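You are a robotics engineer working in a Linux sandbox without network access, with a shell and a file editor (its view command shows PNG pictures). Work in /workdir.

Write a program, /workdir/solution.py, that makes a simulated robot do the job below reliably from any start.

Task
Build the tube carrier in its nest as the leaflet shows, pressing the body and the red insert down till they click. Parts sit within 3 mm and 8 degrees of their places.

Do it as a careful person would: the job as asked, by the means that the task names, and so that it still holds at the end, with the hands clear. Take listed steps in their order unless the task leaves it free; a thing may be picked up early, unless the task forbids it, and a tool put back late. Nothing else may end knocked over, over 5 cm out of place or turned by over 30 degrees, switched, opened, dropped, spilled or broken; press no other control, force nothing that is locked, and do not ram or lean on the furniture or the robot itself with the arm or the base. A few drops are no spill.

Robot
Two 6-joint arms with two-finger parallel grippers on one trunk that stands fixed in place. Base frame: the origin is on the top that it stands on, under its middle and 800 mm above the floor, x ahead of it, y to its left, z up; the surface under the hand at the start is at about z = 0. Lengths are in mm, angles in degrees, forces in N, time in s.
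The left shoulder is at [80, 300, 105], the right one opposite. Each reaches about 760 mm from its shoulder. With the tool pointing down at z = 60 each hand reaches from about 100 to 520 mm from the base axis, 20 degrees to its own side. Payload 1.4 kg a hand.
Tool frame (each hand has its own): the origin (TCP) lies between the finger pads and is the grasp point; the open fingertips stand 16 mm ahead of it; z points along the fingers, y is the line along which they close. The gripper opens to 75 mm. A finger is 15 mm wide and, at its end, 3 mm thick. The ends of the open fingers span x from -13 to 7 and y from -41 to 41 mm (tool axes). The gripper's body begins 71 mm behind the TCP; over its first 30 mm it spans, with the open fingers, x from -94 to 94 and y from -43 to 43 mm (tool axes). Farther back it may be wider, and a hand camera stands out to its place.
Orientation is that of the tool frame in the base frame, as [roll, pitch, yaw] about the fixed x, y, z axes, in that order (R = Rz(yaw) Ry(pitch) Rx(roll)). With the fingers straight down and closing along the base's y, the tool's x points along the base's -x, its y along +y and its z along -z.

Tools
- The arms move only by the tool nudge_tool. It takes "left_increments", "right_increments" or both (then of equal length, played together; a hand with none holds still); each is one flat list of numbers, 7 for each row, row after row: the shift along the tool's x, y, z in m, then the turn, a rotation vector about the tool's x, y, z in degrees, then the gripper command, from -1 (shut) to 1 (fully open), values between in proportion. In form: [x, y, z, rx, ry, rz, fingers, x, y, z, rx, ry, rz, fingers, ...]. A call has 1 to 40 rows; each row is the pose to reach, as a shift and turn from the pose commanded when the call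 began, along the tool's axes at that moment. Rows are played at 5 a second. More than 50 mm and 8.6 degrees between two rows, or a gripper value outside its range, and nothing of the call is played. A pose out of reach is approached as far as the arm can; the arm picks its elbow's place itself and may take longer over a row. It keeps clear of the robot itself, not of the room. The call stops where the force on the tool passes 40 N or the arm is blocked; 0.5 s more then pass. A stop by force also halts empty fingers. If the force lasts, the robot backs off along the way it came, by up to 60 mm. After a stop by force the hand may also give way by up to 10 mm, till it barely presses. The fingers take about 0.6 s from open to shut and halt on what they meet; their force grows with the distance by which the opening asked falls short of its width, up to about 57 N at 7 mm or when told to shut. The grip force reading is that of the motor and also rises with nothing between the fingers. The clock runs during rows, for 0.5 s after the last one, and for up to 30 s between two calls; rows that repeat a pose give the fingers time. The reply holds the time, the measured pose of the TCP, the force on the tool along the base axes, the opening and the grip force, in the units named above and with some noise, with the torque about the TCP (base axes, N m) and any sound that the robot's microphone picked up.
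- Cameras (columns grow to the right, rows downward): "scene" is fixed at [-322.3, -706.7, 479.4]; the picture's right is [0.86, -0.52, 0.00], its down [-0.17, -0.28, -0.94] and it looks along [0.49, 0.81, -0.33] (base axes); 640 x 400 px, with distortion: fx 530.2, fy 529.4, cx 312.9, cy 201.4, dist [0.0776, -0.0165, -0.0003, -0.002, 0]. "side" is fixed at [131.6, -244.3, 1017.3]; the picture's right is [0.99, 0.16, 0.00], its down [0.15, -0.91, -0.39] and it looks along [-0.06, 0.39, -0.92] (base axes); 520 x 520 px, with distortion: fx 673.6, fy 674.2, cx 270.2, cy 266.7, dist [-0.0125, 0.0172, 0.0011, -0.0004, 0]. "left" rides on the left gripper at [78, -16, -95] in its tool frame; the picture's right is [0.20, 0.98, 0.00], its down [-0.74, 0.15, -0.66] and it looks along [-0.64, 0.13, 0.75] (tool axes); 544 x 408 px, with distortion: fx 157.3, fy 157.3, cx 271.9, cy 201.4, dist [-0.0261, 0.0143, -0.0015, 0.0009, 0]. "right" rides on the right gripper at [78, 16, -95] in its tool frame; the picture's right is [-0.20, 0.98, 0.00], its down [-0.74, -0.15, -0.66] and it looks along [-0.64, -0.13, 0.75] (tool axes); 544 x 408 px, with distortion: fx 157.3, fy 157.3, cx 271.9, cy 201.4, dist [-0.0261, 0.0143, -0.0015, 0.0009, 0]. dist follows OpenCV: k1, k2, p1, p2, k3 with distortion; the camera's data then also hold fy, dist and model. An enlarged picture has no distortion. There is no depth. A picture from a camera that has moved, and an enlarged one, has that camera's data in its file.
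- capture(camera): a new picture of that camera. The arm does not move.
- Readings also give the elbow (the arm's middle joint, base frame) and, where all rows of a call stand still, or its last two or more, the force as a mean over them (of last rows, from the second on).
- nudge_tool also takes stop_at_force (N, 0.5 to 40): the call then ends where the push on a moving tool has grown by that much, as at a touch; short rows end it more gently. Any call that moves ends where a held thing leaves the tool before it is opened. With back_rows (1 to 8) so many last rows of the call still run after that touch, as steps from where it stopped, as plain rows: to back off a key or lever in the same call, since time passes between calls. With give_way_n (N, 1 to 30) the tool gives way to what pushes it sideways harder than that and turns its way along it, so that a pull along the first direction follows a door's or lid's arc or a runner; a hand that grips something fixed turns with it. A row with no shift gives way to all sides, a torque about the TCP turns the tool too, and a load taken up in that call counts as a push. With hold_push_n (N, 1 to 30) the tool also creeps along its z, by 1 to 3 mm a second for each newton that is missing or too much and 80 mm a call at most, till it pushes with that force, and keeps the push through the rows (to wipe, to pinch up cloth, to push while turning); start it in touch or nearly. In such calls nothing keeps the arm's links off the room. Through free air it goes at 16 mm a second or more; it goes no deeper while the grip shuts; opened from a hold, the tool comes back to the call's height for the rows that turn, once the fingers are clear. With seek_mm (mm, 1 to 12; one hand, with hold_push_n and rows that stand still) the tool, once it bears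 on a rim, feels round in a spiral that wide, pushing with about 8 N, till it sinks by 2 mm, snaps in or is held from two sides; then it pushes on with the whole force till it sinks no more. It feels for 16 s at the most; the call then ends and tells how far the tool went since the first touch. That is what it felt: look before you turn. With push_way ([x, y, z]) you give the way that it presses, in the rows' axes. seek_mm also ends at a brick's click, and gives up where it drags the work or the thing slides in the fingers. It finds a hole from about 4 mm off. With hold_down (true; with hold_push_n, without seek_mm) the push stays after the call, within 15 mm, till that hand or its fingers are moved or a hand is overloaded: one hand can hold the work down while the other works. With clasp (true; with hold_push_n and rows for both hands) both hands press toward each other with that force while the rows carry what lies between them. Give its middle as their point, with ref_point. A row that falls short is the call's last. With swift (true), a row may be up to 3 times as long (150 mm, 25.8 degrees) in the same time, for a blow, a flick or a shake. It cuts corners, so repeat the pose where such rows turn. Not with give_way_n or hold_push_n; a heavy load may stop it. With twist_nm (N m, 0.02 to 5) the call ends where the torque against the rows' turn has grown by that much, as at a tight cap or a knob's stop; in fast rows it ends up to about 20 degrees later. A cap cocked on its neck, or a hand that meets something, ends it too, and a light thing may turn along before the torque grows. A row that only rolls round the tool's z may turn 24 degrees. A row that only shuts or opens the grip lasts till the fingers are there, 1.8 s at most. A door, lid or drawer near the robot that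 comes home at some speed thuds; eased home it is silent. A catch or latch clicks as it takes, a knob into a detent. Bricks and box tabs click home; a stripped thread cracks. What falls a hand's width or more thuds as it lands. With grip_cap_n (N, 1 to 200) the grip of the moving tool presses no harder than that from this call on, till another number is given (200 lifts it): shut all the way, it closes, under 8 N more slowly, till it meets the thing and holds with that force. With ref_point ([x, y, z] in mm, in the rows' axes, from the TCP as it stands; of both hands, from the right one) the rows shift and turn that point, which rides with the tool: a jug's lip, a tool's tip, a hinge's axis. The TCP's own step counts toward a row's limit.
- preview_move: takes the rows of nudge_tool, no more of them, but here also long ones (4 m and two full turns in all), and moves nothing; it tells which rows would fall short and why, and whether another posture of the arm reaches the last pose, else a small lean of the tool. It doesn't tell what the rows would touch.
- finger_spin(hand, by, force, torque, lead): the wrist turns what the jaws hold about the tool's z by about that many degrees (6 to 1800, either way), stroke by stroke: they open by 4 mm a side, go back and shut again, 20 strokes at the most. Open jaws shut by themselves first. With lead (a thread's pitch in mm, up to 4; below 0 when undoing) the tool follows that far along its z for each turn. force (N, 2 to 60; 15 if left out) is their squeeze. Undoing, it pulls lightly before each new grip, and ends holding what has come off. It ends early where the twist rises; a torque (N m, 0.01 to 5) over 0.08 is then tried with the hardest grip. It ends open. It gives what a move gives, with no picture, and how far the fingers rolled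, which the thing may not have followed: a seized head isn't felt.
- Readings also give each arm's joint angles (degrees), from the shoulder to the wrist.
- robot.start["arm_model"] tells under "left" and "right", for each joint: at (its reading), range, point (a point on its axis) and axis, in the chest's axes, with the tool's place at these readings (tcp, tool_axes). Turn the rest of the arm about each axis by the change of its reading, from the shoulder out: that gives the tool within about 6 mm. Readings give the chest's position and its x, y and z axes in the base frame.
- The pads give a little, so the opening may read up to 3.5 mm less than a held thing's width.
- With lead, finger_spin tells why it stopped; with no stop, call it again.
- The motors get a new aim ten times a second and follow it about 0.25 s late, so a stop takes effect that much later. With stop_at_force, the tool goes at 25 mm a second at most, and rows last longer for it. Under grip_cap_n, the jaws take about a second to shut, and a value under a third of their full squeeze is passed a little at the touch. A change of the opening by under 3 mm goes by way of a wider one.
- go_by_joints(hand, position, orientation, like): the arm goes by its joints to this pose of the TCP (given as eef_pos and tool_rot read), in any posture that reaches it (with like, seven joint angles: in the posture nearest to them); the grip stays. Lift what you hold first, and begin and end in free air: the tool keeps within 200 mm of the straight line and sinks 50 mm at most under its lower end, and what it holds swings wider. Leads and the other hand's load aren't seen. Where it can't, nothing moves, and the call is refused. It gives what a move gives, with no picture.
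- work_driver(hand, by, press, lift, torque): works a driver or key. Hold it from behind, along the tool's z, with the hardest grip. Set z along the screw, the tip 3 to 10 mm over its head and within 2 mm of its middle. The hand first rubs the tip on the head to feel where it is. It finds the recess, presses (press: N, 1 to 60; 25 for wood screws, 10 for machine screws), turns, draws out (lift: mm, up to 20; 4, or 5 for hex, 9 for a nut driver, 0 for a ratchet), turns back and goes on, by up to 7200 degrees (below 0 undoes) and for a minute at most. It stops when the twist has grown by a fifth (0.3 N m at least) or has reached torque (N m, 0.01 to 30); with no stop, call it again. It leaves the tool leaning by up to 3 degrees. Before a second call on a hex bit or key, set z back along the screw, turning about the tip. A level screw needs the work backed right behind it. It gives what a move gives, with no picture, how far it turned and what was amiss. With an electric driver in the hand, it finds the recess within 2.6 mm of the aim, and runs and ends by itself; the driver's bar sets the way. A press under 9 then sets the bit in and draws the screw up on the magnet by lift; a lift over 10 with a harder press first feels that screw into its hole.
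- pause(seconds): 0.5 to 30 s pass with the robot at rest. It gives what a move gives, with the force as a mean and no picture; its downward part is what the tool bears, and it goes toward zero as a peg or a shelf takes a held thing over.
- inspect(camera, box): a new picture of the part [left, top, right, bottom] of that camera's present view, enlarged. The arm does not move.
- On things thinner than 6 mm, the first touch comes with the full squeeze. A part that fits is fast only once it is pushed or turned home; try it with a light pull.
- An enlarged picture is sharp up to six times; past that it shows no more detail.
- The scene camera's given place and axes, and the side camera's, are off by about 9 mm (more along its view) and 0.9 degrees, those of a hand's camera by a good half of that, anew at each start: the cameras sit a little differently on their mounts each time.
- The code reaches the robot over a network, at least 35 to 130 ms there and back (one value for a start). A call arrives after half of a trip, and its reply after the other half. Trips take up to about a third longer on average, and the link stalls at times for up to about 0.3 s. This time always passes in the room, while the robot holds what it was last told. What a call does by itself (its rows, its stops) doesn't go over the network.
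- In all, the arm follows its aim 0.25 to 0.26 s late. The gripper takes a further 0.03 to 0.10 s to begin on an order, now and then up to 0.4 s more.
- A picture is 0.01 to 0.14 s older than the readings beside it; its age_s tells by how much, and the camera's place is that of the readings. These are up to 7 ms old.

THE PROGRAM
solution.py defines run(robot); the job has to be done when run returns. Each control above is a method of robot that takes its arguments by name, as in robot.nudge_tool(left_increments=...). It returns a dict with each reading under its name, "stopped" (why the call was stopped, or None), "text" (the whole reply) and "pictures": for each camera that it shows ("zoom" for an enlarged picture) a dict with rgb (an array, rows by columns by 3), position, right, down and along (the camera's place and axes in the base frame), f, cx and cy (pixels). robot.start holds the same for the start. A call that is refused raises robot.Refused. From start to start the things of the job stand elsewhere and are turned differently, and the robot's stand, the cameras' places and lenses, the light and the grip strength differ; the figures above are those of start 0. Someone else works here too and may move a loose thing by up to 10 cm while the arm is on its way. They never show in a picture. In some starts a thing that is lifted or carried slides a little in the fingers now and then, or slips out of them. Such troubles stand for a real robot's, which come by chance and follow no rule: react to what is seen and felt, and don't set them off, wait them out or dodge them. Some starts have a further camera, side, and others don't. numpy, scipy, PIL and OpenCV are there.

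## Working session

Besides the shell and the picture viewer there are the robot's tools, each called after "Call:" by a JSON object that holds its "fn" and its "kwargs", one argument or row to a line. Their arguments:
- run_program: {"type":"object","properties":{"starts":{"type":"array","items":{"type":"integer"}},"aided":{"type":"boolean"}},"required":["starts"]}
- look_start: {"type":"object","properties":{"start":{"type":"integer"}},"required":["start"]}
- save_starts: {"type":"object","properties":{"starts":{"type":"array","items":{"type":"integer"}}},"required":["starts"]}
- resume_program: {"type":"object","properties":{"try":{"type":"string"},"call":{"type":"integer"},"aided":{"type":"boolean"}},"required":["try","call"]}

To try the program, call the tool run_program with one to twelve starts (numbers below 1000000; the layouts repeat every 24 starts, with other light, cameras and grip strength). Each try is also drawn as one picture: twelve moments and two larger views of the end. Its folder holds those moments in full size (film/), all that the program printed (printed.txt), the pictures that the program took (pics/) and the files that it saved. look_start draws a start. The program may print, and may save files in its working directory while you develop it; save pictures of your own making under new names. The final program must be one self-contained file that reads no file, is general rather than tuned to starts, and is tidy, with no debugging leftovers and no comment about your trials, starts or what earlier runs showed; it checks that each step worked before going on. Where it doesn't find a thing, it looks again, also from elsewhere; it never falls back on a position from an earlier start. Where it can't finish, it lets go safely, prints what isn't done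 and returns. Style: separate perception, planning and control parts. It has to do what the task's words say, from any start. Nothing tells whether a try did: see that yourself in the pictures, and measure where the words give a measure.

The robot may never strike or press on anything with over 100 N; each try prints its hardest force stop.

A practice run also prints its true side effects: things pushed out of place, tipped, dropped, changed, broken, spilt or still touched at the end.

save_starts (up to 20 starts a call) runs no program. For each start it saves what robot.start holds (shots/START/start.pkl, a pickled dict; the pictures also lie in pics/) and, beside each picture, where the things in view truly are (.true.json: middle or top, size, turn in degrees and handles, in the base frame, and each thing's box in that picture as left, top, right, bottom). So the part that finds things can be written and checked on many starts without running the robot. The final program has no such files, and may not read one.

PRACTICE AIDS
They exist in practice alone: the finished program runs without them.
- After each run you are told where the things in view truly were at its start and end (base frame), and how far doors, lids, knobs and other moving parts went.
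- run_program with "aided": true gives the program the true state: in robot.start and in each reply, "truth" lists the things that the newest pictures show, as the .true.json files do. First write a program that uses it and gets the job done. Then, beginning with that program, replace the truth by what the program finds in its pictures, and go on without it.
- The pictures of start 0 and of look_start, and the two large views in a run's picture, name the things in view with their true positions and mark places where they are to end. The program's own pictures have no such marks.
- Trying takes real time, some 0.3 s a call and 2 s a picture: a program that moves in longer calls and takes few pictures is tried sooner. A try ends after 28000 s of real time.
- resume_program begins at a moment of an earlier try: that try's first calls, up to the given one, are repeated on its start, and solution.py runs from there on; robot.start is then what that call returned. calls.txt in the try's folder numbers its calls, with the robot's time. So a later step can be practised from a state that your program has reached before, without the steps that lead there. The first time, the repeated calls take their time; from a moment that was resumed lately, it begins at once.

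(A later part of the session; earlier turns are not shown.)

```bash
        missing = [name for name in wanted if not self.bench.knows(name)]
        if missing:
            raise Failure(f'cannot find the {" or the ".join(missing)}')

    # ---- picking up

    def choose_grip(self, name):
        planner, part, width = self.arm.planner, self.bench.loose[name], 2 * SHAPES[name].radius
        options = []
        for pitch in planner.PITCHES:
            hold = ideal_hold(name, pitch)
            pick = planner.approaches(hold, part.pose.p, width + GRIP_ROOM, self.obstacles(name))[0]
            place = planner.approaches(hold, self.bench.seat(name).p, width + GRIP_ROOM, self.obstacles('nest'))[0]
            options.append((min(pick[0], place[0]), min(pick[1], place[1]), hold, pick[2]))
        _, clearance, hold, pose = max(options, key=lambda option: option[0])
        if clearance < 0:
            raise Failure(f'no room to grip the {name}')
        return hold, pose

    def hover(self, pose):
        if not self.arm.travel(pose.shifted(max(TRAVEL_HEIGHT - pose.p[2], 15) * Z), self.obstacles()):
            raise Failure('the way is blocked')

    def pick(self, name):
        arm, bench = self.arm, self.bench
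        width = 2 * SHAPES[name].radius
        hold, pose = self.choose_grip(name)
        arm.jaws = width + GRIP_ROOM
        self.hover(pose)
        del bench.loose[name]
        self.recognise(sightings(arm.eye.wide()), [name])
        if name not in bench.loose:
            raise Failure(f'the {name} is gone')
        hold, pose = self.choose_grip(name)
        self.hover(pose)
        part, depth = bench.loose[name], FITS[name].grip_depth
        for gap, doubt in ((25, 12), (5, 6), (5, 3), (5, 3), (5, 3)):
            arm.settle(aligned(arm.pose, hold, part.pose.p + (depth + gap) * part.pose.axis, part.pose.axis), 0.6 if gap < 10 else 3)
            view = arm.eye.zoom([part], doubt + 4)
            part = best_fit(view, replace(part, slack=(5, 5, 5), lean_slack=2), doubt, 8, [arm.eye.fingers()])
            if part.support < 0.5:
                raise Failure(f'the {name} is gone')
            miss = part.pose.inner((arm.pose @ hold).p)
            if gap < 10 and np.hypot(*miss[:2]) < 1.0:
                break
        goal = aligned(arm.pose, hold, part.pose.p, part.pose.axis)
        if not arm.feel(goal.p - arm.pose.p, 6):
            raise Failure('the fingers met something')
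        arm.settle(goal, 0.7, tries=2)
        arm.set_jaws(0, grip_cap_n=30)
        del bench.loose[name]
        held = replace(part, pose=arm.pose.inverse() @ part.pose)
        arm.line(arm.pose.shifted(20 * part.pose.axis))
        held = self.check_hold(held)
        arm.rise()
        return held

    def check_hold(self, held):
        arm = self.arm
        solid = replace(held, pose=arm.pose @ held.pose, slack=(3, 3, 3), lean_slack=3)
        solid = best_fit(arm.eye.zoom([solid], 8), solid, 5, 6, [arm.eye.fingers()])
        if solid.support < 0.4:
            raise Dropped('dropped')
        return replace(solid, pose=arm.pose.inverse() @ solid.pose)

    # ---- putting in

    def look_at_nest(self, held, doubt):
        """Measures the stack in the nest, and the part in the fingers, in one picture."""
        arm, bench = self.arm, self.bench
        names = [name for name in bench.built if 'body' not in bench.built or name not in ('ring', 'capsule')]
        stack = [replace(bench.built[name], slack=(0.5, 0.5, 0.3), lean_slack=0.3) for name in names]
        stack[0] = replace(stack[0], slack=(5, 5, 5), lean_slack=2)
        carried = [replace(held, pose=arm.pose @ held.pose, slack=(1.5, 1.5, 1.5), lean_slack=1.5)] if held else []
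        view = arm.eye.zoom(stack + carried, doubt + 2)
        fingers = [arm.eye.fingers()]
        if held:
            carried = refine(view, search(view, carried, 3, 3, fingers), fingers)
            held = replace(carried[0], pose=arm.pose.inverse() @ carried[0].pose)
        stack = refine(view, search(view, stack, doubt, doubt, fingers + carried), fingers + carried)
        stack = refine(view, search(view, stack, 1.5, 3, fingers + carried), fingers + carried)
        bench.built.update(zip(names, stack))
        return held

    def place(self, name, held):
        arm, bench, fit = self.arm, self.bench, FITS[name]
        width = 2 * SHAPES[name].radius
        _, clearance, pose = arm.planner.approaches(held.pose, bench.seat(name).p, width + GRIP_ROOM, self.obstacles('nest'))[0]
        self.hover(pose)
        self.look_at_nest(None, 30 if name == 'foot' else 12)
        for gap, doubt in ((15, 6), (3, 4), (3, 2), (3, 2), (3, 2), (3, 2), (3, 2)):
            seat = bench.seat(name)
            arm.settle(aligned(arm.pose, held.pose, seat.outer((fit.mouth - fit.seat + gap) * Z), seat.axis), 0.3 if gap < 10 else 2)
            held = self.look_at_nest(held, doubt)
            miss = bench.seat(name).inner((arm.pose @ held.pose).p)
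            if gap < 10 and np.hypot(*miss[:2]) < 0.5:
                break
        seat = bench.seat(name)
        depth = max(0, SHAPES[name].height - fit.grip_depth)
        rest = max(0, fit.mouth - fit.seat - depth + 1)
        arm.feel(seat.outer(rest * Z) - (arm.pose @ held.pose).p - 2 * seat.axis * (rest == 0), 4, 1.5)
        held = self.look_at_nest(held, 3)
        if fit.clicks:
            clicks = arm.clicks
            for _ in range(8):
                arm.line(arm.pose.shifted(-4 * seat.axis), 1)
                if arm.clicks > clicks:
                    break
            held = self.look_at_nest(held, 4)
        arm.set_jaws(width + 10)
        arm.line(arm.pose.shifted(30 * seat.axis))
        bench.built[name] = Solid(SHAPES[name], bench.seat(name))
        self.look_at_nest(None, 6)
        arm.rise()

    def build(self):
        self.bench.leaflet = find_leaflet(self.arm.eye.wide())
        self.survey(('nest', *ORDER))
        for name in ORDER:
            self.place(name, self.pick(name))


def run(robot):
    Builder(robot).build()
EOF
cat > dev/debug.py <<'EOF'


# ---------------- debugging harness (dev builds only)
import pickle, traceback, time as _time, builtins
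np.set_printoptions(precision=2, suppress=True, linewidth=200)
_LOG = []; _N = [0]; _T = [0.0]
class _Rec:
    def __init__(self, robot):
        self.robot = robot; self.start = robot.start; self.Refused = robot.Refused
        _LOG.append(('start', {}, robot.start))
    def __getattr__(self, name):
        def f(**kw):
            r = getattr(self.robot, name)(**kw)
            _LOG.append((name, kw, r)); _N[0] += 1
            if 'time' in r and r['time'] is not None: _T[0] = r['time']
            if name == 'nudge_tool':
                side = 'left' if 'left_increments' in kw else 'right'
                rows = np.reshape(kw[side + '_increments'], (-1, 7))
                extra = {k: v for k, v in r.items() if not k.startswith(('left_', 'right_', 'chest')) and k not in ('time', 'text', 'pictures', 'truth') and v is not None}
                print('   #%d t%.0f %s n%d d%s g%.0f %s -> p%s F%s op%.1f %s' % (_N[0], r['time'], side[0], len(rows), rows[-1, :3] * 1000, (rows[-1, 6] + 1) * 37.5,
                      {k: v for k, v in kw.items() if 'increments' not in k} or '', np.array(r[side + '_eef_pos']), np.array(r[side + '_wrist_force']), r[side + '_opening'], extra or ''))
            return r
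        return f
def _name(solid):
    return next((n for n, s in SHAPES.items() if s is solid.shape), 'fingers')
def _draw(view, solids, others=(), k=1.0):
    im = cv2.resize((255 * (np.clip(view.rgb[:, :, ::-1], 0, 255) / 255) ** .75).astype('uint8'), None, fx=k, fy=k)
    for s in solids:
        P, T = s.outline(view, [o for o in (*solids, *others) if o is not s])
        if len(P) == 0: continue
        uv = view.project(P); off, cl = find_edges(view, uv, view.normals(P, T), 2)
        for p, o, w in zip(uv, off, cl):
            cv2.circle(im, (int(p[0] * k * 16), int(p[1] * k * 16)), 12, (0, 255, 0) if w > .3 and abs(o) < 1 else (0, 255, 255), -1, cv2.LINE_AA, 4)
    return im
_FITS = {}
_refine = refine
def refine(view, solids, others=(), **kw):
    out = _refine(view, solids, others, **kw)
    _FITS.setdefault(_N[0], (view, []))[1].append((out, others))
    return out
def _flush():
    for n, (view, fits) in sorted(_FITS.items()):
        best = {}
        for out, others in fits:
            key = tuple(map(_name, out))
            if key not in best or len(out) > 1 or out[0].support >= best[key][0][0].support: best[key] = (out, others)
        top = max(s.support for out, _ in best.values() for s in out)
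        show = [v for v in best.values() if any(len(v[1]) for v in best.values()) or v[0][0].support == top]
        solids = [s for out, _ in show for s in out]
        others = [o for _, os in show for o in os if _name(o) == 'fingers'][:1]
        im = _draw(view, solids, others)
        txt = '#%d ' % n + ' '.join('%s %.2f' % (_name(s)[:4], s.support) for s in solids)
        cv2.putText(im, txt, (3, 16), 0, .55, (0, 0, 0), 3); cv2.putText(im, txt, (3, 16), 0, .55, (255, 255, 255), 1)
        cv2.imwrite('fit_%03d.jpg' % n, im)
    _FITS.clear()
def _trace(cls, meth, after=None):
    old = getattr(cls, meth)
    def new(self, *a, **kw):
        if after is None: print('== %s %s t%.0f' % (meth, ' '.join(x for x in a if isinstance(x, str)), _T[0]))
        try:
            r = old(self, *a, **kw)
        except Failure as e:
            print('!! %s in %s: %s' % (type(e).__name__, meth, e)); raise
        if after: after(self, r, *a, **kw)
        return r
    setattr(cls, meth, new)
def _sol(s): return '%s p%s lean%s sup %.2f' % (_name(s), s.pose.p, np.degrees(s.pose.axis[:2]), s.support)
exec(_HOOKS)
_run = run
def run(robot):
    t0 = _time.time()
    try:
        _run(_Rec(robot))
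    except Exception:
        print(traceback.format_exc())
    finally:
        _flush()
        pickle.dump(_LOG, open('log.pkl', 'wb'))
        print('\n' * 3 + 'END calls %d pics %d t %.0f real %.0f' % (_N[0], sum(n in ('capture', 'inspect') for n, _, _ in _LOG), _T[0], _time.time() - t0))
EOF
cat > dev/hooks.py <<'EOF'
for m in ('survey', 'pick', 'place'): _trace(Builder, m)
_trace(Eye, 'calibrate', lambda e, r: print('  mount', e.mount.p, 'trust %.2f' % e.trust))
_trace(Eye, 'identify', lambda e, r, hints: print('  #%d identify' % _N[0], [(h.name, round(h.score, 2)) for h in hints], hints[0].base, '->', r[1] and _sol(r[1])))
_trace(Builder, 'choose_grip', lambda b, r, n: print('  grip', b.arm.planner.stance(r[1])))
_trace(Builder, 'check_hold', lambda b, r, h: print('  #%d hold' % _N[0], _sol(r), 'expected', h.pose.p))
def _nest(b, r, held, doubt):
    n = b.bench.built['nest']
    print('  #%d' % _N[0], _sol(n), ' | '.join('%s %s %.2f' % (k, n.pose.inner(s.pose.p), s.support) for k, s in b.bench.built.items() if k != 'nest'))
    if r:
        w = b.arm.pose @ r.pose; seat = b.bench.seat(_name(r))
        print('      held', _sol(r), 'from seat', seat.inner(w.p), 'lean', np.degrees(w.axis @ seat.R)[:2])
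_trace(Builder, 'look_at_nest', _nest)
_best_fit = best_fit
def best_fit(view, solid, across, along, others=()):
    r = _best_fit(view, solid, across, along, others)
    if others: print('  #%d fit' % _N[0], _sol(r), 'in tool', others[0].pose.inner(r.pose.p))
    return r
EOF
cat > dev/mk.sh <<'EOF'
#!/bin/bash
cd /workdir
if [ "$1" = final ]; then cat src/*.py > solution.py; else
 (cat src/*.py; echo; echo "_HOOKS = r'''"; cat dev/hooks.py $1; echo "'''"; cat dev/debug.py) > solution.py; fi
python -m py_compile solution.py && wc -l solution.py
EOF
chmod +x dev/mk.sh; dev/mk.sh
cat > dev/an12.py <<'EOF'
exec(open('/workdir/dev/lib.py').read())
class R:
    def __init__(s,st): s.start=st
for s in map(int,sys.argv[1:]):
    T,views=survey_views(s); st=load(s)[0][2]
    b=Builder(R(st))
    t=T['leaflet']; d=polar(1,t['yaw']); d*=np.sign(d[1]); nrm=np.array([d[1],-d[0],0])
    b.bench.leaflet=Leaflet(Pose(np.r_[t['centre'][:2],0]-nrm*(t['size'][1]/2+5),np.array([nrm,d,Z]).T),(-220,220))
    for n in ORDER: b.bench.loose[n]=Solid(SHAPES[n],Pose(np.r_[T[n]['centre'][:2],0]))
    best=max((h for v in views[2:] for h in hints_of(v,'nest')),key=lambda h:h.score)
    b.bench.built['nest']=Solid(SHAPES['nest'],Pose(best.base))
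    txt='%d nest(%d,%d) look %s'%(s,*best.base[:2],''.join('.x'[int(c<12)] for c in b.arm.planner.clearance(b.arm.planner.lookouts(),75,b.obstacles())))
    for n in ORDER:
        try:
            hold,pose=b.choose_grip(n); P=b.arm.planner; w=2*SHAPES[n].radius+GRIP_ROOM
            pick=P.approaches(hold,b.bench.loose[n].pose.p,w,b.obstacles(n))[0]; pl=P.approaches(hold,b.bench.seat(n).p,w,b.obstacles('nest'))[0]
            stn=P.stance(pose); up=lambda q:q.shifted((TRAVEL_HEIGHT-q.p[2])*Z)
            path=P.path(up(pose),up(pl[2]),w,b.obstacles())
            txt+=' | %s r%d roll%d p%d c%d/%d(%d) path %s'%(n[:3],stn[0],stn[3],round(stn[4]),pick[1],pl[1],P.stance(pl[2])[3],path and '%d'%P.clearance(path,w,b.obstacles()).min())
        except Failure as e: txt+=' | FAIL %s %s'%(n,T[n]['centre'])
        b.bench.built[n]=Solid(SHAPES[n],b.bench.seat(n)); del b.bench.loose[n]
    print(txt,flush=True)
EOF
time (python dev/an12.py $(seq 0 11) > /tmp/a & python dev/an12.py $(seq 12 23) > /tmp/b; wait); cat /tmp/a /tmp/b
```

```text
1149 solution.py
0 nest(132,48) look .........xx... | foo r196 roll0 p0 c35/37(0) path 61 | rin r329 roll-29 p0 c22/41(0) path 66 | cap r361 roll0 p0 c66/51(0) path 63 | bod r142 roll49 p0 c34/48(0) path 42 | ins r169 roll19 p0 c32/57(0) path 37
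1 nest(201,76) look ..........x... | foo r190 roll0 p0 c30/24(-69) path 52 | rin r266 roll-49 p0 c19/28(-79) path 61 | cap r191 roll-119 p0 c29/28(-79) path 22 | bod r386 roll-9 p0 c55/27(49) path 60 | ins r280 roll69 p0 c25/28(0) path 37
2 nest(178,144) look ..........x... | foo r230 roll-19 p0 c28/36(0) path 50 | rin r221 roll39 p0 c17/37(0) path 53 | cap r420 roll-79 p0 c51/37(0) path 53 | bod r161 roll29 p0 c37/44(0) path 53 | ins r233 roll69 p0 c28/48(0) path 37
3 nest(105,-31) look x........xx... | foo r242 roll-29 p0 c32/27(99) path 39 | rin r193 roll-9 p0 c25/22(9) path 39 | cap r360 roll0 p0 c29/26(9) path 43 | bod r138 roll39 p0 c35/29(19) path 39 | ins r417 roll-79 p0 c39/28(0) path 37
4 nest(180,160) look .........xx... | foo r308 roll0 p0 c64/33(9) path 54 | rin r231 roll98 p-20 c13/40(-38) path 30 | cap r166 roll-49 p0 c28/28(0) path 41 | bod r173 roll19 p0 c31/36(0) path 47 | ins r137 roll39 p0 c37/40(0) path 37
5 nest(175,140) look ..........x... | foo r217 roll0 p0 c27/36(0) path 54 | rin r289 roll30 p10 c25/39(20) path 65 | cap r259 roll0 p0 c34/38(0) path 54 | bod r126 roll39 p0 c28/45(0) path 48 | ins r293 roll0 p0 c65/48(0) path 37
6 nest(139,46) look .........xx... | foo r152 roll-49 p0 c27/44(0) path 20 | rin r378 roll0 p0 c53/51(0) path 66 | cap r351 roll-39 p0 c10/57(0) path 63 | bod r160 roll29 p0 c36/54(0) path 60 | ins r147 roll29 p0 c28/63(0) path 37
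7 nest(169,48) look ..........x... | foo r159 roll59 p0 c26/42(0) path 60 | rin r375 roll0 p0 c35/47(0) path 66 | cap r437 roll-109 p0 c50/51(0) path 63 | bod r232 roll0 p0 c31/46(0) path 60 | ins r204 roll0 p0 c42/89(0) path 37
8 nest(201,102) look ..........x... | foo r200 roll0 p0 c39/27(39) path 68 | rin r202 roll0 p0 c40/28(39) path 63 | cap r351 roll89 p0 c18/26(39) path 36 | bod r293 roll19 p0 c28/29(9) path 60 | ins r261 roll59 p-10 c11/81(0) path 36
9 nest(190,159) look ..........x... | foo r177 roll-39 p0 c34/32(0) path 46 | rin r193 roll0 p0 c32/34(0) path 51 | cap r307 roll-19 p0 c30/34(0) path 51 | bod r185 roll9 p0 c33/42(0) path 51 | ins r116 roll39 p0 c21/45(0) path 37
10 nest(175,51) look ..........x... | foo r282 roll-99 p0 c26/52(0) path 68 | rin r368 roll0 p0 c61/54(0) path 66 | cap r213 roll19 p0 c24/55(0) path 63 | bod r159 roll29 p0 c35/86(0) path 60 | ins r361 roll0 p0 c25/95(0) path 37
11 nest(187,44) look ..........x... | foo r168 roll49 p0 c31/41(0) path 68 | rin r270 roll0 p0 c42/49(0) path 66 | cap r191 roll0 p0 c30/55(0) path 63 | bod r340 roll0 p0 c32/54(0) path 60 | ins r212 roll0 p0 c37/105(0) path 37
12 nest(179,164) look ..........x... | foo r152 roll29 p0 c28/29(9) path 51 | rin r150 roll39 p0 c40/31(9) path 51 | cap r332 roll0 p0 c98/31(9) path 51 | bod r211 roll9 p0 c30/32(0) path 44 | ins r115 roll49 p0 c12/36(0) path 35
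13 nest(189,53) look .........xx... | foo r204 roll-49 p0 c23/40(0) path 58 | rin r126 roll39 p0 c27/48(0) path 61 | cap r172 roll-59 p0 c31/51(0) path 17 | bod r363 roll0 p0 c62/51(0) path 60 | ins r229 roll0 p0 c23/58(0) path 37
14 nest(187,90) look ..........x... | foo r177 roll19 p0 c35/44(0) path 64 | rin r268 roll29 p0 c28/52(0) path 66 | cap r427 roll-89 p0 c43/58(0) path 63 | bod r165 roll19 p0 c27/53(0) path 54 | ins r205 roll0 p0 c37/59(0) path 37
15 nest(204,154) look ..........x... | foo r249 roll-79 p0 c27/28(19) path 65 | rin r120 roll39 p0 c22/28(9) path 48 | cap r307 roll0 p0 c14/28(9) path 61 | bod r321 roll0 p0 c36/36(0) path 60 | ins r266 roll0 p0 c32/47(0) path 37
16 nest(175,238) look ..........x... | foo r156 roll29 p0 c30/30(39) path 44 | rin r229 roll0 p0 c67/32(39) path 47 | cap r241 roll9 p0 c27/32(39) path 50 | bod r199 roll0 p0 c40/37(39) path 45 | ins r216 roll0 p0 c55/35(29) path 37
17 nest(183,40) look ..........x... | foo r207 roll0 p0 c27/43(0) path 70 | rin r406 roll-69 p0 c53/51(0) path 66 | cap r322 roll9 p0 c22/57(0) path 62 | bod r135 roll39 p0 c33/50(0) path 60 | ins r284 roll0 p0 c39/58(0) path 37
18 nest(169,28) look ..........x... | foo r223 roll0 p0 c49/43(0) path 72 | rin r388 roll-19 p0 c53/50(0) path 66 | cap r304 roll0 p0 c33/56(0) path 63 | bod r176 roll19 p0 c36/77(0) path 60 | ins r149 roll-49 p0 c29/85(0) path 19
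19 nest(187,102) look ..........x... | foo r189 roll0 p0 c28/26(49) path 57 | rin r124 roll-99 p0 c12/25(49) path 37 | cap r239 roll99 p0 c27/27(-99) path 61 | bod r169 roll19 p0 c30/28(19) path 60 | ins r274 roll39 p0 c28/33(0) path 37
20 nest(126,41) look .........xx... | foo r154 roll29 p0 c27/30(0) path 53 | rin r230 roll0 p0 c40/38(0) path 59 | cap r372 roll0 p0 c20/44(0) path 63 | bod r159 roll29 p0 c36/41(0) path 55 | ins r433 roll-99 p0 c29/50(0) path 37
21 nest(175,163) look ..........x... | foo r264 roll0 p0 c47/28(9) path 50 | rin r323 roll-19 p0 c29/30(9) path 50 | cap r172 roll19 p0 c32/30(9) path 50 | bod r287 roll0 p0 c64/31(0) path 43 | ins r164 roll19 p0 c29/36(0) path 37
22 nest(168,147) look ..........x... | foo r206 roll29 p0 c27/27(0) path 47 | rin r222 roll0 p0 c29/29(0) path 47 | cap r148 roll49 p0 c38/29(0) path 47 | bod r210 roll0 p0 c35/37(0) path 47 | ins r138 roll39 p0 c37/41(0) path 37
23 nest(182,53) look ..........x... | foo r101 roll39 p0 c11/51(0) path 30 | rin r234 roll59 p0 c23/56(0) path 50 | cap r383 roll0 p0 c32/86(0) path 63 | bod r134 roll59 p0 c26/88(0) path 59 | ins r170 roll19 p0 c33/90(0) path 37
real	1m57.870s
user	3m36.468s
sys	0m3.574s
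```

Call:
{"fn": "run_program", "kwargs": {
  "starts": [14]
}}

```text
start 14: the program ran to its end; ended at 298 s after 289 calls; force stops 0; side effects: none; picture: runs/011_start14/film.png
truly, at the start (base frame, mm): ribbed carrier foot middle [90.0, 126.0, 9.0], turned 58.0 degrees; brass ballast ring middle [117.0, 38.0, 6.0], turned 148.0 degrees; blue chip capsule middle [108.0, -125.0, 6.0], turned -113.0 degrees; numbered carrier body middle [224.0, 280.0, 15.0], turned 42.0 degrees; red funnel insert middle [222.0, 174.0, 14.0], turned 119.0 degrees; red plug middle [377.0, -277.0, 7.0], turned -90.0 degrees; blue plug middle [377.0, -343.0, 7.0], turned -90.0 degrees; red plug middle [377.0, -213.0, 7.0], turned -90.0 degrees; carrier leaflet middle [444.0, 206.0, 133.0], turned -92.0 degrees; green plug middle [377.0, -147.0, 7.0], turned -90.0 degrees; red lead middle [250.0, -245.0, 3.0]; green plug middle [377.0, -83.0, 7.0], turned -90.0 degrees; green lead middle [250.0, -115.0, 3.0]
truly, at the end (base frame, mm): ribbed carrier foot middle [182.0, 101.0, 15.0], turned 63.0 degrees; brass ballast ring middle [182.0, 101.0, 21.0], turned 166.0 degrees; blue chip capsule middle [182.0, 102.0, 21.0], turned -1.0 degrees; numbered carrier body middle [182.0, 101.0, 38.0], turned -30.0 degrees; red funnel insert middle [182.0, 101.0, 47.0], turned 98.0 degrees; red plug middle [377.0, -277.0, 7.0], turned -90.0 degrees; blue plug middle [377.0, -343.0, 7.0], turned -90.0 degrees; red plug middle [377.0, -213.0, 7.0], turned -90.0 degrees; green plug middle [377.0, -147.0, 7.0], turned -90.0 degrees; red lead middle [250.0, -245.0, 3.0]; green plug middle [377.0, -83.0, 7.0], turned -90.0 degrees; green lead middle [250.0,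 -115.0, 3.0]; carrier leaflet middle [444.0, 206.0, 133.0], turned -92.0 degrees
 1.5  -1.16 12.25] 0.91
      held insert p[ 0.66 -0.04 36.08] lean[-0.02  0.31] sup 0.58 from seat [-1.    0.59  1.81] lean [-0.07  0.56]
   #277 t281 l n5 d[-0.01 -0.05  4.  ] g0  -> p[184.4  97.   70.9] F[0.3 1.4 0.4] op26.0 {"left joints allow a turn about the tool's z of": [120.0, -120.0]}
   #278 t282 l n5 d[ 0.01 -0.05  4.  ] g0  -> p[184.5  96.9  69.8] F[ 1.  -0.3  3.8] op26.0 {"left joints allow a turn about the tool's z of": [120.0, -120.0]}
   #279 t284 l n5 d[ 0.01 -0.05  4.  ] g0  -> p[184.7  97.   69.3] F[ 0.  -1.1  9. ] op26.0 {"left joints allow a turn about the tool's z of": [120.0, -120.0]}
   #280 t286 l n5 d[ 0.01 -0.05  4.  ] g0  -> p[184.5  96.9  69.2] F[ 0.7 -1.  11.9] op26.0 {"left joints allow a turn about the tool's z of": [120.0, -120.0]}
   #281 t287 l n5 d[ 0.01 -0.05  4.  ] g0  -> p[184.3  97.1  69. ] F[-0.4  0.2 13.8] op26.0 {"left joints allow a turn about the tool's z of": [120.0, -120.0]}
   #282 t289 l n5 d[ 0.03 -0.04  4.  ] g0  -> p[184.2  97.3  68.8] F[ 0.1 -0.8 16.8] op26.0 {"left joints allow a turn about the tool's z of": [120.0, -120.0]}
   #283 t290 l n5 d[ 0.05 -0.04  4.  ] g0  -> p[184.1  97.4  68.7] F[ 0.2 -1.2 18.3] op26.0 {"left joints allow a turn about the tool's z of": [120.0, -120.0]}
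   #284 t292 l n5 d[ 0.06 -0.04  4.  ] g0  -> p[183.9  97.6  68.5] F[-0.7 -0.1 21.4] op26.0 {"left joints allow a turn about the tool's z of": [120.0, -120.0], 'heard': 'snap'}
  #285 nest p[184.33  98.85  10.43] lean[-1.06  0.31] sup 0.82 foot [ 0.7  -1.03 -4.26] 0.65 | ring [ 0.28 -0.83  6.38] 0.63 | capsule [ 0.19 -0.51  6.48] 0.35 | body [ 0.89 -1.37 12.37] 0.94
      held insert p[ 0.7   0.02 35.92] lean[0.03 0.18] sup 0.60 from seat [-0.26  0.2  -3.86] lean [-0.4   0.47]
   #286 t294 l n2 d[-0.  0. -0.] g37  -> p[184.   97.9  69.8] F[-0.1  0.3  0.4] op36.9 {"left joints allow a turn about the tool's z of": [120.0, -120.0], 'heard': 'pop'}
   #287 t295 l n2 d[ -0.57   0.24 -29.99] g37  -> p[184.3  97.6  70.7] F[0.2 0.8 0.6] op36.9 {"left joints allow a turn about the tool's z of": [120.0, -120.0]}
  #288 nest p[184.5   99.24  10.06] lean[ 0.1  -0.16] sup 0.58 foot [ 0.68 -0.6  -4.33] 0.61 | ring [-0.01 -1.18  6.76] 0.63 | capsule [-0.1  -0.86  6.85] 0.35 | body [ 0.57 -1.14 12.21] 0.79 | insert [-0.45 -0.11 25.4 ] 0.71
   #289 t298 l n2 d[  0.12   0.66 -34.29] g37  -> p[184.6  97.4 103.6] F[-0.7  0.5 -0.5] op36.9 {"left joints allow a turn about the tool's z of": [120.0, -120.0]}



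END calls 289 pics 82 t 298 real 584
```

```bash
cd /workdir; sed -i "s/and v is not None}/and v is not None and 'joints allow' not in k}/" dev/debug.py; cat runs/011_start14/printed.txt | sed 's/{"left joints allow[^]]*\]//' | grep -v '^   #' | cut -c1-210 | head -120
```

```text
== survey  t0
  mount [ 76.05 -15.45 -95.21] trust 0.99
  #5 identify [('body', 0.97), ('foot', 0.96), ('nest', 0.59), ('ring', 0.58), ('insert', 0.53)] [224. 282.   0.] -> body p[225.05 283.21  -1.3 ] lean[-0.1  -0.72] sup 0.95
  #6 identify [('nest', 0.95), ('foot', 0.76), ('body', 0.67)] [176. 106.   6.] -> nest p[176.43 109.01   9.11] lean[-0.18 -1.3 ] sup 0.69
  #7 identify [('ring', 0.94), ('insert', 0.93), ('body', 0.88), ('foot', 0.77)] [221. 172.   0.] -> insert p[219.3  176.95  -2.21] lean[-0.18 -0.61] sup 0.85
  mount [ 76.05 -15.45 -95.21] trust 0.99
  #10 identify [('ring', 0.96), ('insert', 0.79), ('body', 0.76), ('foot', 0.68)] [113.  41.   0.] -> ring p[113.56  41.45   0.39] lean[-0.54 -0.58] sup 0.79
  #11 identify [('foot', 0.85), ('body', 0.79), ('nest', 0.65)] [ 90. 130.   0.] -> foot p[ 91.37 130.86   2.64] lean[-0.95  0.49] sup 0.91
  #12 identify [('capsule', 0.78)] [  98. -105.    0.] -> capsule p[  98.4  -118.82    1.92] lean[-3.62  4.88] sup 0.65
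== pick foot t9
  grip [172.48 -79.47  26.64  19.94   0.  ]
  #15 identify [('foot', 0.96), ('body', 0.93), ('nest', 0.71), ('capsule', 0.52)] [ 92. 122.   0.] -> foot p[ 91.39 123.3    4.25] lean[-0.56  0.75] sup 0.89
  grip [179.91 -79.9   28.25  19.95   0.  ]
  #19 fit foot p[ 92.6  123.47   3.87] lean[-0.49  1.34] sup 0.80 in tool [-0.15  0.62 56.94]
  #24 fit foot p[ 90.98 123.3    3.39] lean[-0.33  0.97] sup 0.71 in tool [ 0.43 -1.59 37.91]
  #27 fit foot p[ 90.71 122.67   3.08] lean[-0.23  1.05] sup 0.70 in tool [ 0.08 -0.56 37.83]
  #33 fit foot p[ 91.39 123.76  21.32] lean[-0.17  0.85] sup 0.66 in tool [-0.4  -0.07 22.59]
  #33 hold foot p[-0.4  -0.07 22.59] lean[ 0.52 -0.02] sup 0.66 expected [-0.57 -0.42 22.73]
== place foot t38
  #36 nest p[184.77  98.97  11.29] lean[-0.39 -0.36] sup 0.52 
  #39 nest p[184.28  99.23  11.17] lean[-0.63  0.99] sup 0.87 
      held foot p[-0.41 -0.04 22.53] lean[ 0.61 -0.15] sup 0.70 from seat [ 0.58 -0.64 19.88] lean [ 0.3 -1.3]
  #44 nest p[183.45  99.17  11.1 ] lean[-0.88  1.06] sup 0.80 
      held foot p[-0.38 -0.06 22.52] lean[ 0.55 -0.09] sup 0.71 from seat [1.11 0.39 8.48] lean [ 0.29 -0.07]
  #49 nest p[183.15  98.85  11.39] lean[-0.83  1.09] sup 0.72 
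      held foot p[-0.37 -0.04 22.54] lean[ 0.56 -0.05] sup 0.72 from seat [-1.09  1.3   7.92] lean [ 0.02 -0.22]
  #52 nest p[183.44  98.35  11.06] lean[-0.87  1.27] sup 0.75 
      held foot p[-0.38 -0.07 22.51] lean[ 0.6  -0.04] sup 0.72 from seat [-0.48  0.19  8.86] lean [ 0.05 -0.02]
  #57 nest p[183.47  98.82  11.18] lean[-0.83  1.15] sup 0.76 
      held foot p[-0.37 -0.06 22.51] lean[ 0.53 -0.09] sup 0.70 from seat [ 0.1  -0.28  8.82] lean [-0.04  0.12]
  #59 nest p[183.6   98.82  10.71] lean[-0.78  1.17] sup 0.71 
      held foot p[-0.38 -0.06 22.51] lean[ 0.58 -0.09] sup 0.65 from seat [ 0.94 -1.77  0.64] lean [-0.33  0.47]
  #62 nest p[183.07  99.3   11.68] lean[-0.53  0.44] sup 0.77 foot [ 0.57 -0.23 -1.2 ] 0.77
== pick ring t61
  grip [264.41 -78.25  22.89  39.93   0.  ]
  #66 identify [('ring', 0.96), ('body', 0.86), ('insert', 0.81), ('foot', 0.79)] [118.  35.   0.] -> ring p[117.43  35.28   2.61] lean[0.06 0.24] sup 0.69
  grip [271.35 -77.78  25.11   0.     0.  ]
  #69 fit ring p[118.93  33.94   2.83] lean[0.11 1.13] sup 0.70 in tool [ 0.33  0.86 53.66]
  #74 fit ring p[118.22  33.48   3.08] lean[-0.3   0.94] sup 0.70 in tool [ 1.77 -0.21 34.38]
  #78 fit ring p[118.7   33.67   3.07] lean[-0.12  1.12] sup 0.74 in tool [ 0.58  0.61 32.83]
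  #83 fit ring p[118.67  35.17  20.52] lean[-0.31  0.22] sup 0.75 in tool [ 0.25  0.15 21.38]
  #83 hold ring p[ 0.25  0.15 21.38] lean[-0.32 -0.16] sup 0.75 expected [ 0.01  0.09 21.43]
== place ring t84
  #86 nest p[185.33  99.47  12.05] lean[-0.79  0.58] sup 0.89 foot [ 0.5  -0.17 -1.55] 0.84
  #88 nest p[184.85  98.91  10.93] lean[-0.91  0.98] sup 0.78 foot [ 0.76 -0.48 -1.72] 0.82
      held ring p[-0.37  0.27 22.56] lean[-0.69 -0.12] sup 0.58 from seat [-0.15  1.51 25.74] lean [ 0.62 -0.56]
  #93 nest p[183.44  98.51  10.8 ] lean[-1.12  0.8 ] sup 0.75 foot [ 0.89 -0.52 -1.72] 0.73
      held ring p[ 0.25  0.13 21.29] lean[-0.38  0.  ] sup 0.75 from seat [ 0.75  1.76 12.3 ] lean [-0.07  0.37]
  #98 nest p[183.36  98.81  10.91] lean[-0.77  0.71] sup 0.77 foot [ 0.91 -0.54 -1.78] 0.75
      held ring p[-0.27  0.28 22.45] lean[-0.84 -0.09] sup 0.59 from seat [ 0.4  -1.25 11.72] lean [-0.18 -0.29]
  #103 nest p[183.36  98.61  10.75] lean[-0.81  0.68] sup 0.77 foot [ 0.92 -0.55 -1.82] 0.76
      held ring p[ 0.23  0.15 21.4 ] lean[-0.43 -0.08] sup 0.74 from seat [-0.2   0.11 14.44] lean [-0.28  0.37]
  #105 nest p[183.32  98.35  10.43] lean[-0.82  0.8 ] sup 0.75 foot [ 0.93 -0.53 -1.74] 0.65
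      held ring p[-0.88  0.4  23.62] lean[-1.13  0.03] sup 0.58 from seat [0.02 0.12 4.38] lean [ 0.23 -0.15]
  #108 nest p[183.17  98.96  11.66] lean[-0.53  0.46] sup 0.80 foot [ 1.11 -1.   -1.88] 0.90 | ring [ 1.25 -1.1   7.13] 0.46
== pick capsule t105
  grip [420.56 -84.84  24.42 -89.93   0.  ]
  #112 identify [('capsule', 0.9)] [ 105. -133.    0.] -> capsule p[ 107.58 -132.7     5.71] lean[-0.96  0.68] sup 0.82
  grip [435.21 -83.8   28.21 -99.94   0.  ]
  #116 fit capsule p[ 107.91 -132.7     9.38] lean[1.66 1.25] sup 0.76 in tool [-0.81  0.64 48.62]
  #121 fit capsule p[ 107.92 -132.64    8.46] lean[1.95 1.28] sup 0.77 in tool [ 0.64 -0.53 35.44]
  #126 fit capsule p[ 108.13 -129.01   19.65] lean[ 0.6 -1.9] sup 0.75 in tool [ 0.51 -0.29 22.85]
  #126 hold capsule p[ 0.51 -0.29 22.85] lean[-1.27  2.15] sup 0.75 expected [ 0.37  0.18 21.35]
== place capsule t127
  #129 nest p[185.41  99.43  12.24] lean[-0.74  0.51] sup 0.89 foot [ 1.13 -0.96 -2.2 ] 0.91 | ring [ 1.44 -1.22  6.81] 0.43
  #132 nest p[184.12  98.72  11.31] lean[-0.77  0.58] sup 0.82 foot [ 1.28 -1.18 -2.06] 0.92 | ring [ 1.31 -1.21  6.85] 0.42
      held capsule p[ 0.75 -0.07 22.69] lean[-1.55  2.15] sup 0.62 from seat [ 0.89  2.45 26.79] lean [ 0.34 -0.54]
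  #137 nest p[183.41  98.81  11.32] lean[-0.56  0.37] sup 0.73 foot [ 1.35 -1.19 -1.95] 0.86 | ring [ 1.21 -0.8   6.88] 0.48
      held capsule p[-0.92  0.21 24.93] lean[-1.5  2. ] sup 0.57 from seat [ 0.89 -1.28 11.81] lean [-0.37  0.  ]
  #142 nest p[183.77  98.7   10.96] lean[-0.61  0.53] sup 0.76 foot [ 1.35 -1.21 -1.91] 0.87 | ring [ 1.09 -1.03  6.96] 0.49
      held capsule p[ 0.56  0.16 22.7 ] lean[-1.44  2.06] sup 0.60 from seat [-1.4   1.35 17.67] lean [-0.03  0.09]
  #147 nest p[183.82  98.52  11.08] lean[-0.49  0.45] sup 0.76 foot [ 1.35 -1.21 -1.93] 0.88 | ring [ 1.03 -1.01  6.96] 0.49
      held capsule p[-1.04  0.22 25.19] lean[-1.47  1.82] sup 0.63 from seat [ 1.24 -1.82 11.47] lean [-0.38 -0.12]
  #152 nest p[183.8   98.96  11.34] lean[-0.28  0.31] sup 0.77 foot [ 1.35 -1.2  -1.95] 0.87 | ring [ 1.08 -1.06  6.98] 0.48
      held capsule p[-2.54  0.57 27.65] lean[-1.97  1.58] sup 0.56 from seat [ 1.17 -1.36 12.84] lean [-0.15 -0.42]
  #157 nest p[184.01  99.05  11.15] lean[-0.54  0.49] sup 0.77 foot [ 1.36 -1.26 -1.98] 0.87 | ring [ 1.1  -1.03  6.97] 0.50
      held capsule p[-2.43  0.62 27.55] lean[-2.3   1.47] sup 0.57 from seat [-0.44  0.64 15.64] lean [ 0.52 -0.5 ]
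  #162 nest p[183.68  99.14  11.28] lean[-0.43  0.35] sup 0.77 foot [ 1.34 -1.24 -1.94] 0.87 | ring [ 0.99 -1.07  7.  ] 0.49
      held capsule p[-0.63  0.46 24.68] lean[-2.31  1.18] sup 0.60 from seat [-0.4   1.42 18.24] lean [-0.52  0.23]
  #164 nest p[183.6   98.65  11.19] lean[-0.53  0.47] sup 0.73 foot [ 1.32 -1.18 -1.89] 0.90 | ring [ 1.07 -0.8   7.05] 0.59
      held capsule p[ 0.9  -0.04 22.42] lean[-2.16  0.9 ] sup 0.72 from seat [-0.82  0.51 10.98] lean [-0.85  0.28]
  #167 nest p[184.8   99.27  11.93] lean[-0.47  0.5 ] sup 0.80 foot [ 1.33 -1.2  -2.21] 0.89 | ring [ 1.28 -0.77  6.76] 0.33 | capsule [ 1.16 -0.73  6.88] 0.37
== pick body t165
  grip [166.27  -5.75  29.7   19.94   0.  ]
  #171 identify [('body', 0.95), ('foot', 0.95), ('nest', 0.56), ('ring', 0.55), ('capsule', 0.53), ('insert', 0.52)] [222. 281.   0.] -> body p[223.15 282.77  -1.34] lean[ 0.14 -0.69] sup 0.91
  grip [164.43  -5.97  29.66  19.94   0.  ]
  #174 fit body p[222.57 281.86  -1.4 ] lean[ 0.38 -0.89] sup 0.89 in tool [ 0.02 -0.63 70.5 ]
  #177 fit body p[222.8  281.68  -1.  ] lean[ 0.17 -0.63] sup 0.85 in tool [-0.08  0.14 49.81]
  #182 fit body p[220.35 282.81  17.18] lean[ 0.38 -0.84] sup 0.87 in tool [ 1.08  0.11 29.74]
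  #182 hold body p[ 1.08  0.11 29.74] lean[0.14 0.09] sup 0.87 expected [ 0.03 -0.78 29.99]
== place body t186
  #185 nest p[183.87  99.63  12.23] lean[-0.71  0.41] sup 0.75 foot [ 1.21 -1.07 -2.3 ] 0.74 | ring [ 1.29 -0.75  6.7 ] 0.34 | capsule [ 1.21 -0.43  6.8 ] 0.35
  #188 nest p[183.3   98.47  11.58] lean[-0.65  0.75] sup 0.87 foot [ 1.32 -1.22 -2.26] 0.89 | ring [ 1.57 -0.94  6.75] 0.49 | capsule [ 1.48 -0.62  6.85] 0.35
      held body p[ 1.07  0.11 29.77] lean[0.12 0.08] sup 0.85 from seat [-0.35  0.99 16.63] lean [ 0.05 -0.4 ]
  #193 nest p[183.26  99.11  11.49] lean[-0.37  0.73] sup 0.87 foot [ 1.37 -1.23 -2.27] 0.84 | ring [ 1.59 -0.39  6.67] 0.63 | capsule [ 1.5  -0.07  6.78] 0.35
      held body p[ 1.05  0.13 29.76] lean[0.13 0.06] sup 0.84 from seat [-0.22 -2.17  6.7 ] lean [-0.28  0.2 ]
  #198 nest p[183.95  99.22  11.39] lean[-0.41  0.56] sup 0.85 foot [ 1.34 -1.24 -2.2 ] 0.84 | ring [ 1.56 -0.41  6.74] 0.63 | capsule [ 1.48 -0.09  6.85] 0.35
      held body p[ 1.03  0.15 29.76] lean[0.16 0.04] sup 0.87 from seat [-0.63  0.26  4.44] lean [0.26 0.14]
  #203 nest p[183.57  99.1   11.4 ] lean[-0.58  0.5 ] sup 0.85 foot [ 1.3  -1.22 -2.17] 0.81 | ring [ 1.53 -0.39  6.77] 0.63 | capsule [ 1.45 -0.07  6.88] 0.35
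      held body p[ 1.    0.17 29.77] lean[0.19 0.02] sup 0.85 from seat [0.29 0.4  5.3 ] lean [ 0.2  -0.04]
  #205 nest p[183.66  98.94  11.03] lean[-0.58  0.65] sup 0.83 foot [ 1.29 -1.23 -2.08] 0.84 | ring [ 1.53 -0.4   6.87] 0.63 | capsule [ 1.44 -0.08  6.97] 0.35
      held body p[ 1.04  0.16 29.74] lean[0.16 0.  ] sup 0.88 from seat [0.43 0.11 0.3 ] lean [-0.02  0.11]
  #214 nest p[183.42  98.27  10.  ] lean[-0.66  0.74] sup 0.81 foot [ 0.92 -1.13 -2.14] 0.83 | ring [ 1.16 -0.31  6.8 ] 0.63 | capsule [1.07 0.01 6.9 ] 0.35
      held body p[ 1.35  0.22 28.96] lean[-0.67 -0.17] sup 0.88 from seat [ 0.6  -1.66 -4.03] lean [-0.    0.18]
  #217 nest p[184.02  97.76   7.88] lean[0.13 0.07] sup 0.55 foot [ 1.05 -0.59 -2.32] 0.72 | ring [0.45 0.27 8.93] 0.63 | capsule [0.37 0.6  9.03] 0.35 | body [ 0.66 -0.19 16.64] 0.88
== pick insert t223
  grip [201.71 -37.7   35.29   0.     0.  ]
  #221 identify [('ring', 0.96), ('body', 0.95), ('insert', 0.94), ('foot', 0.89), ('nest', 0.64)] [229. 172.   0.] -> insert p[224.57 174.67   0.43] lean[-0.32 -0.14] sup 0.82
  grip [207.28 -37.31  37.93   0.     0.  ]
  #225 fit insert p[224.49 173.74   0.1 ] lean[-0.41 -0.01] sup 0.78 in tool [-0.87 -0.79 67.6 ]
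  #228 fit insert p[223.72 173.08   0.24] lean[-0.43 -0.1 ] sup 0.71 in tool [ 1.06 -1.15 48.75]
  #233 fit insert p[224.03 172.92   0.02] lean[-0.44 -0.13] sup 0.69 in tool [ 0.49 -0.1  48.88]
  #239 fit insert p[223.1  173.42  18.74] lean[-0.14  0.04] sup 0.73 in tool [ 0.43  0.04 36.16]
  #239 hold insert p[ 0.43  0.04 36.16] lean[0.34 0.25] sup 0.73 expected [ 0.88  0.52 36.58]
== place insert t246
  #242 nest p[184.05  98.91  12.18] lean[-0.49  0.49] sup 0.88 foot [ 0.66 -0.96 -2.58] 0.82 | ring [ 0.48 -0.91  4.62] 0.63 | capsule [ 0.39 -0.58  4.73] 0.35 | body [ 0.46 -0.68 16.18] 0.52
  #244 nest p[184.11  99.88  12.49] lean[-0.54  0.21] sup 0.88 foot [ 0.69 -0.99 -2.7 ] 0.71 | ring [ 0.43 -1.85  4.31] 0.63 | capsule [ 0.34 -1.53  4.41] 0.35 | body [ 0.54 -0.73 15.92] 0.66
      held insert p[ 0.39  0.05 36.29] lean[0.26 0.21] sup 0.61 from seat [ 0.47 -1.27 33.01] lean [ 0.24 -0.09]
  #249 nest p[184.75  97.78   8.29] lean[-0.22 -0.14] sup 0.53 foot [ 0.84 -0.73 -2.82] 0.55 | ring [-0.22  0.29  8.52] 0.63 | capsule [-0.31  0.61  8.62] 0.35 | body [ 0.69 -0.48 15.69] 0.86
      held insert p[ 0.35  0.06 36.3 ] lean[0.29 0.23] sup 0.61 from seat [-0.37  2.15 26.51] lean [-0.68  0.51]
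```

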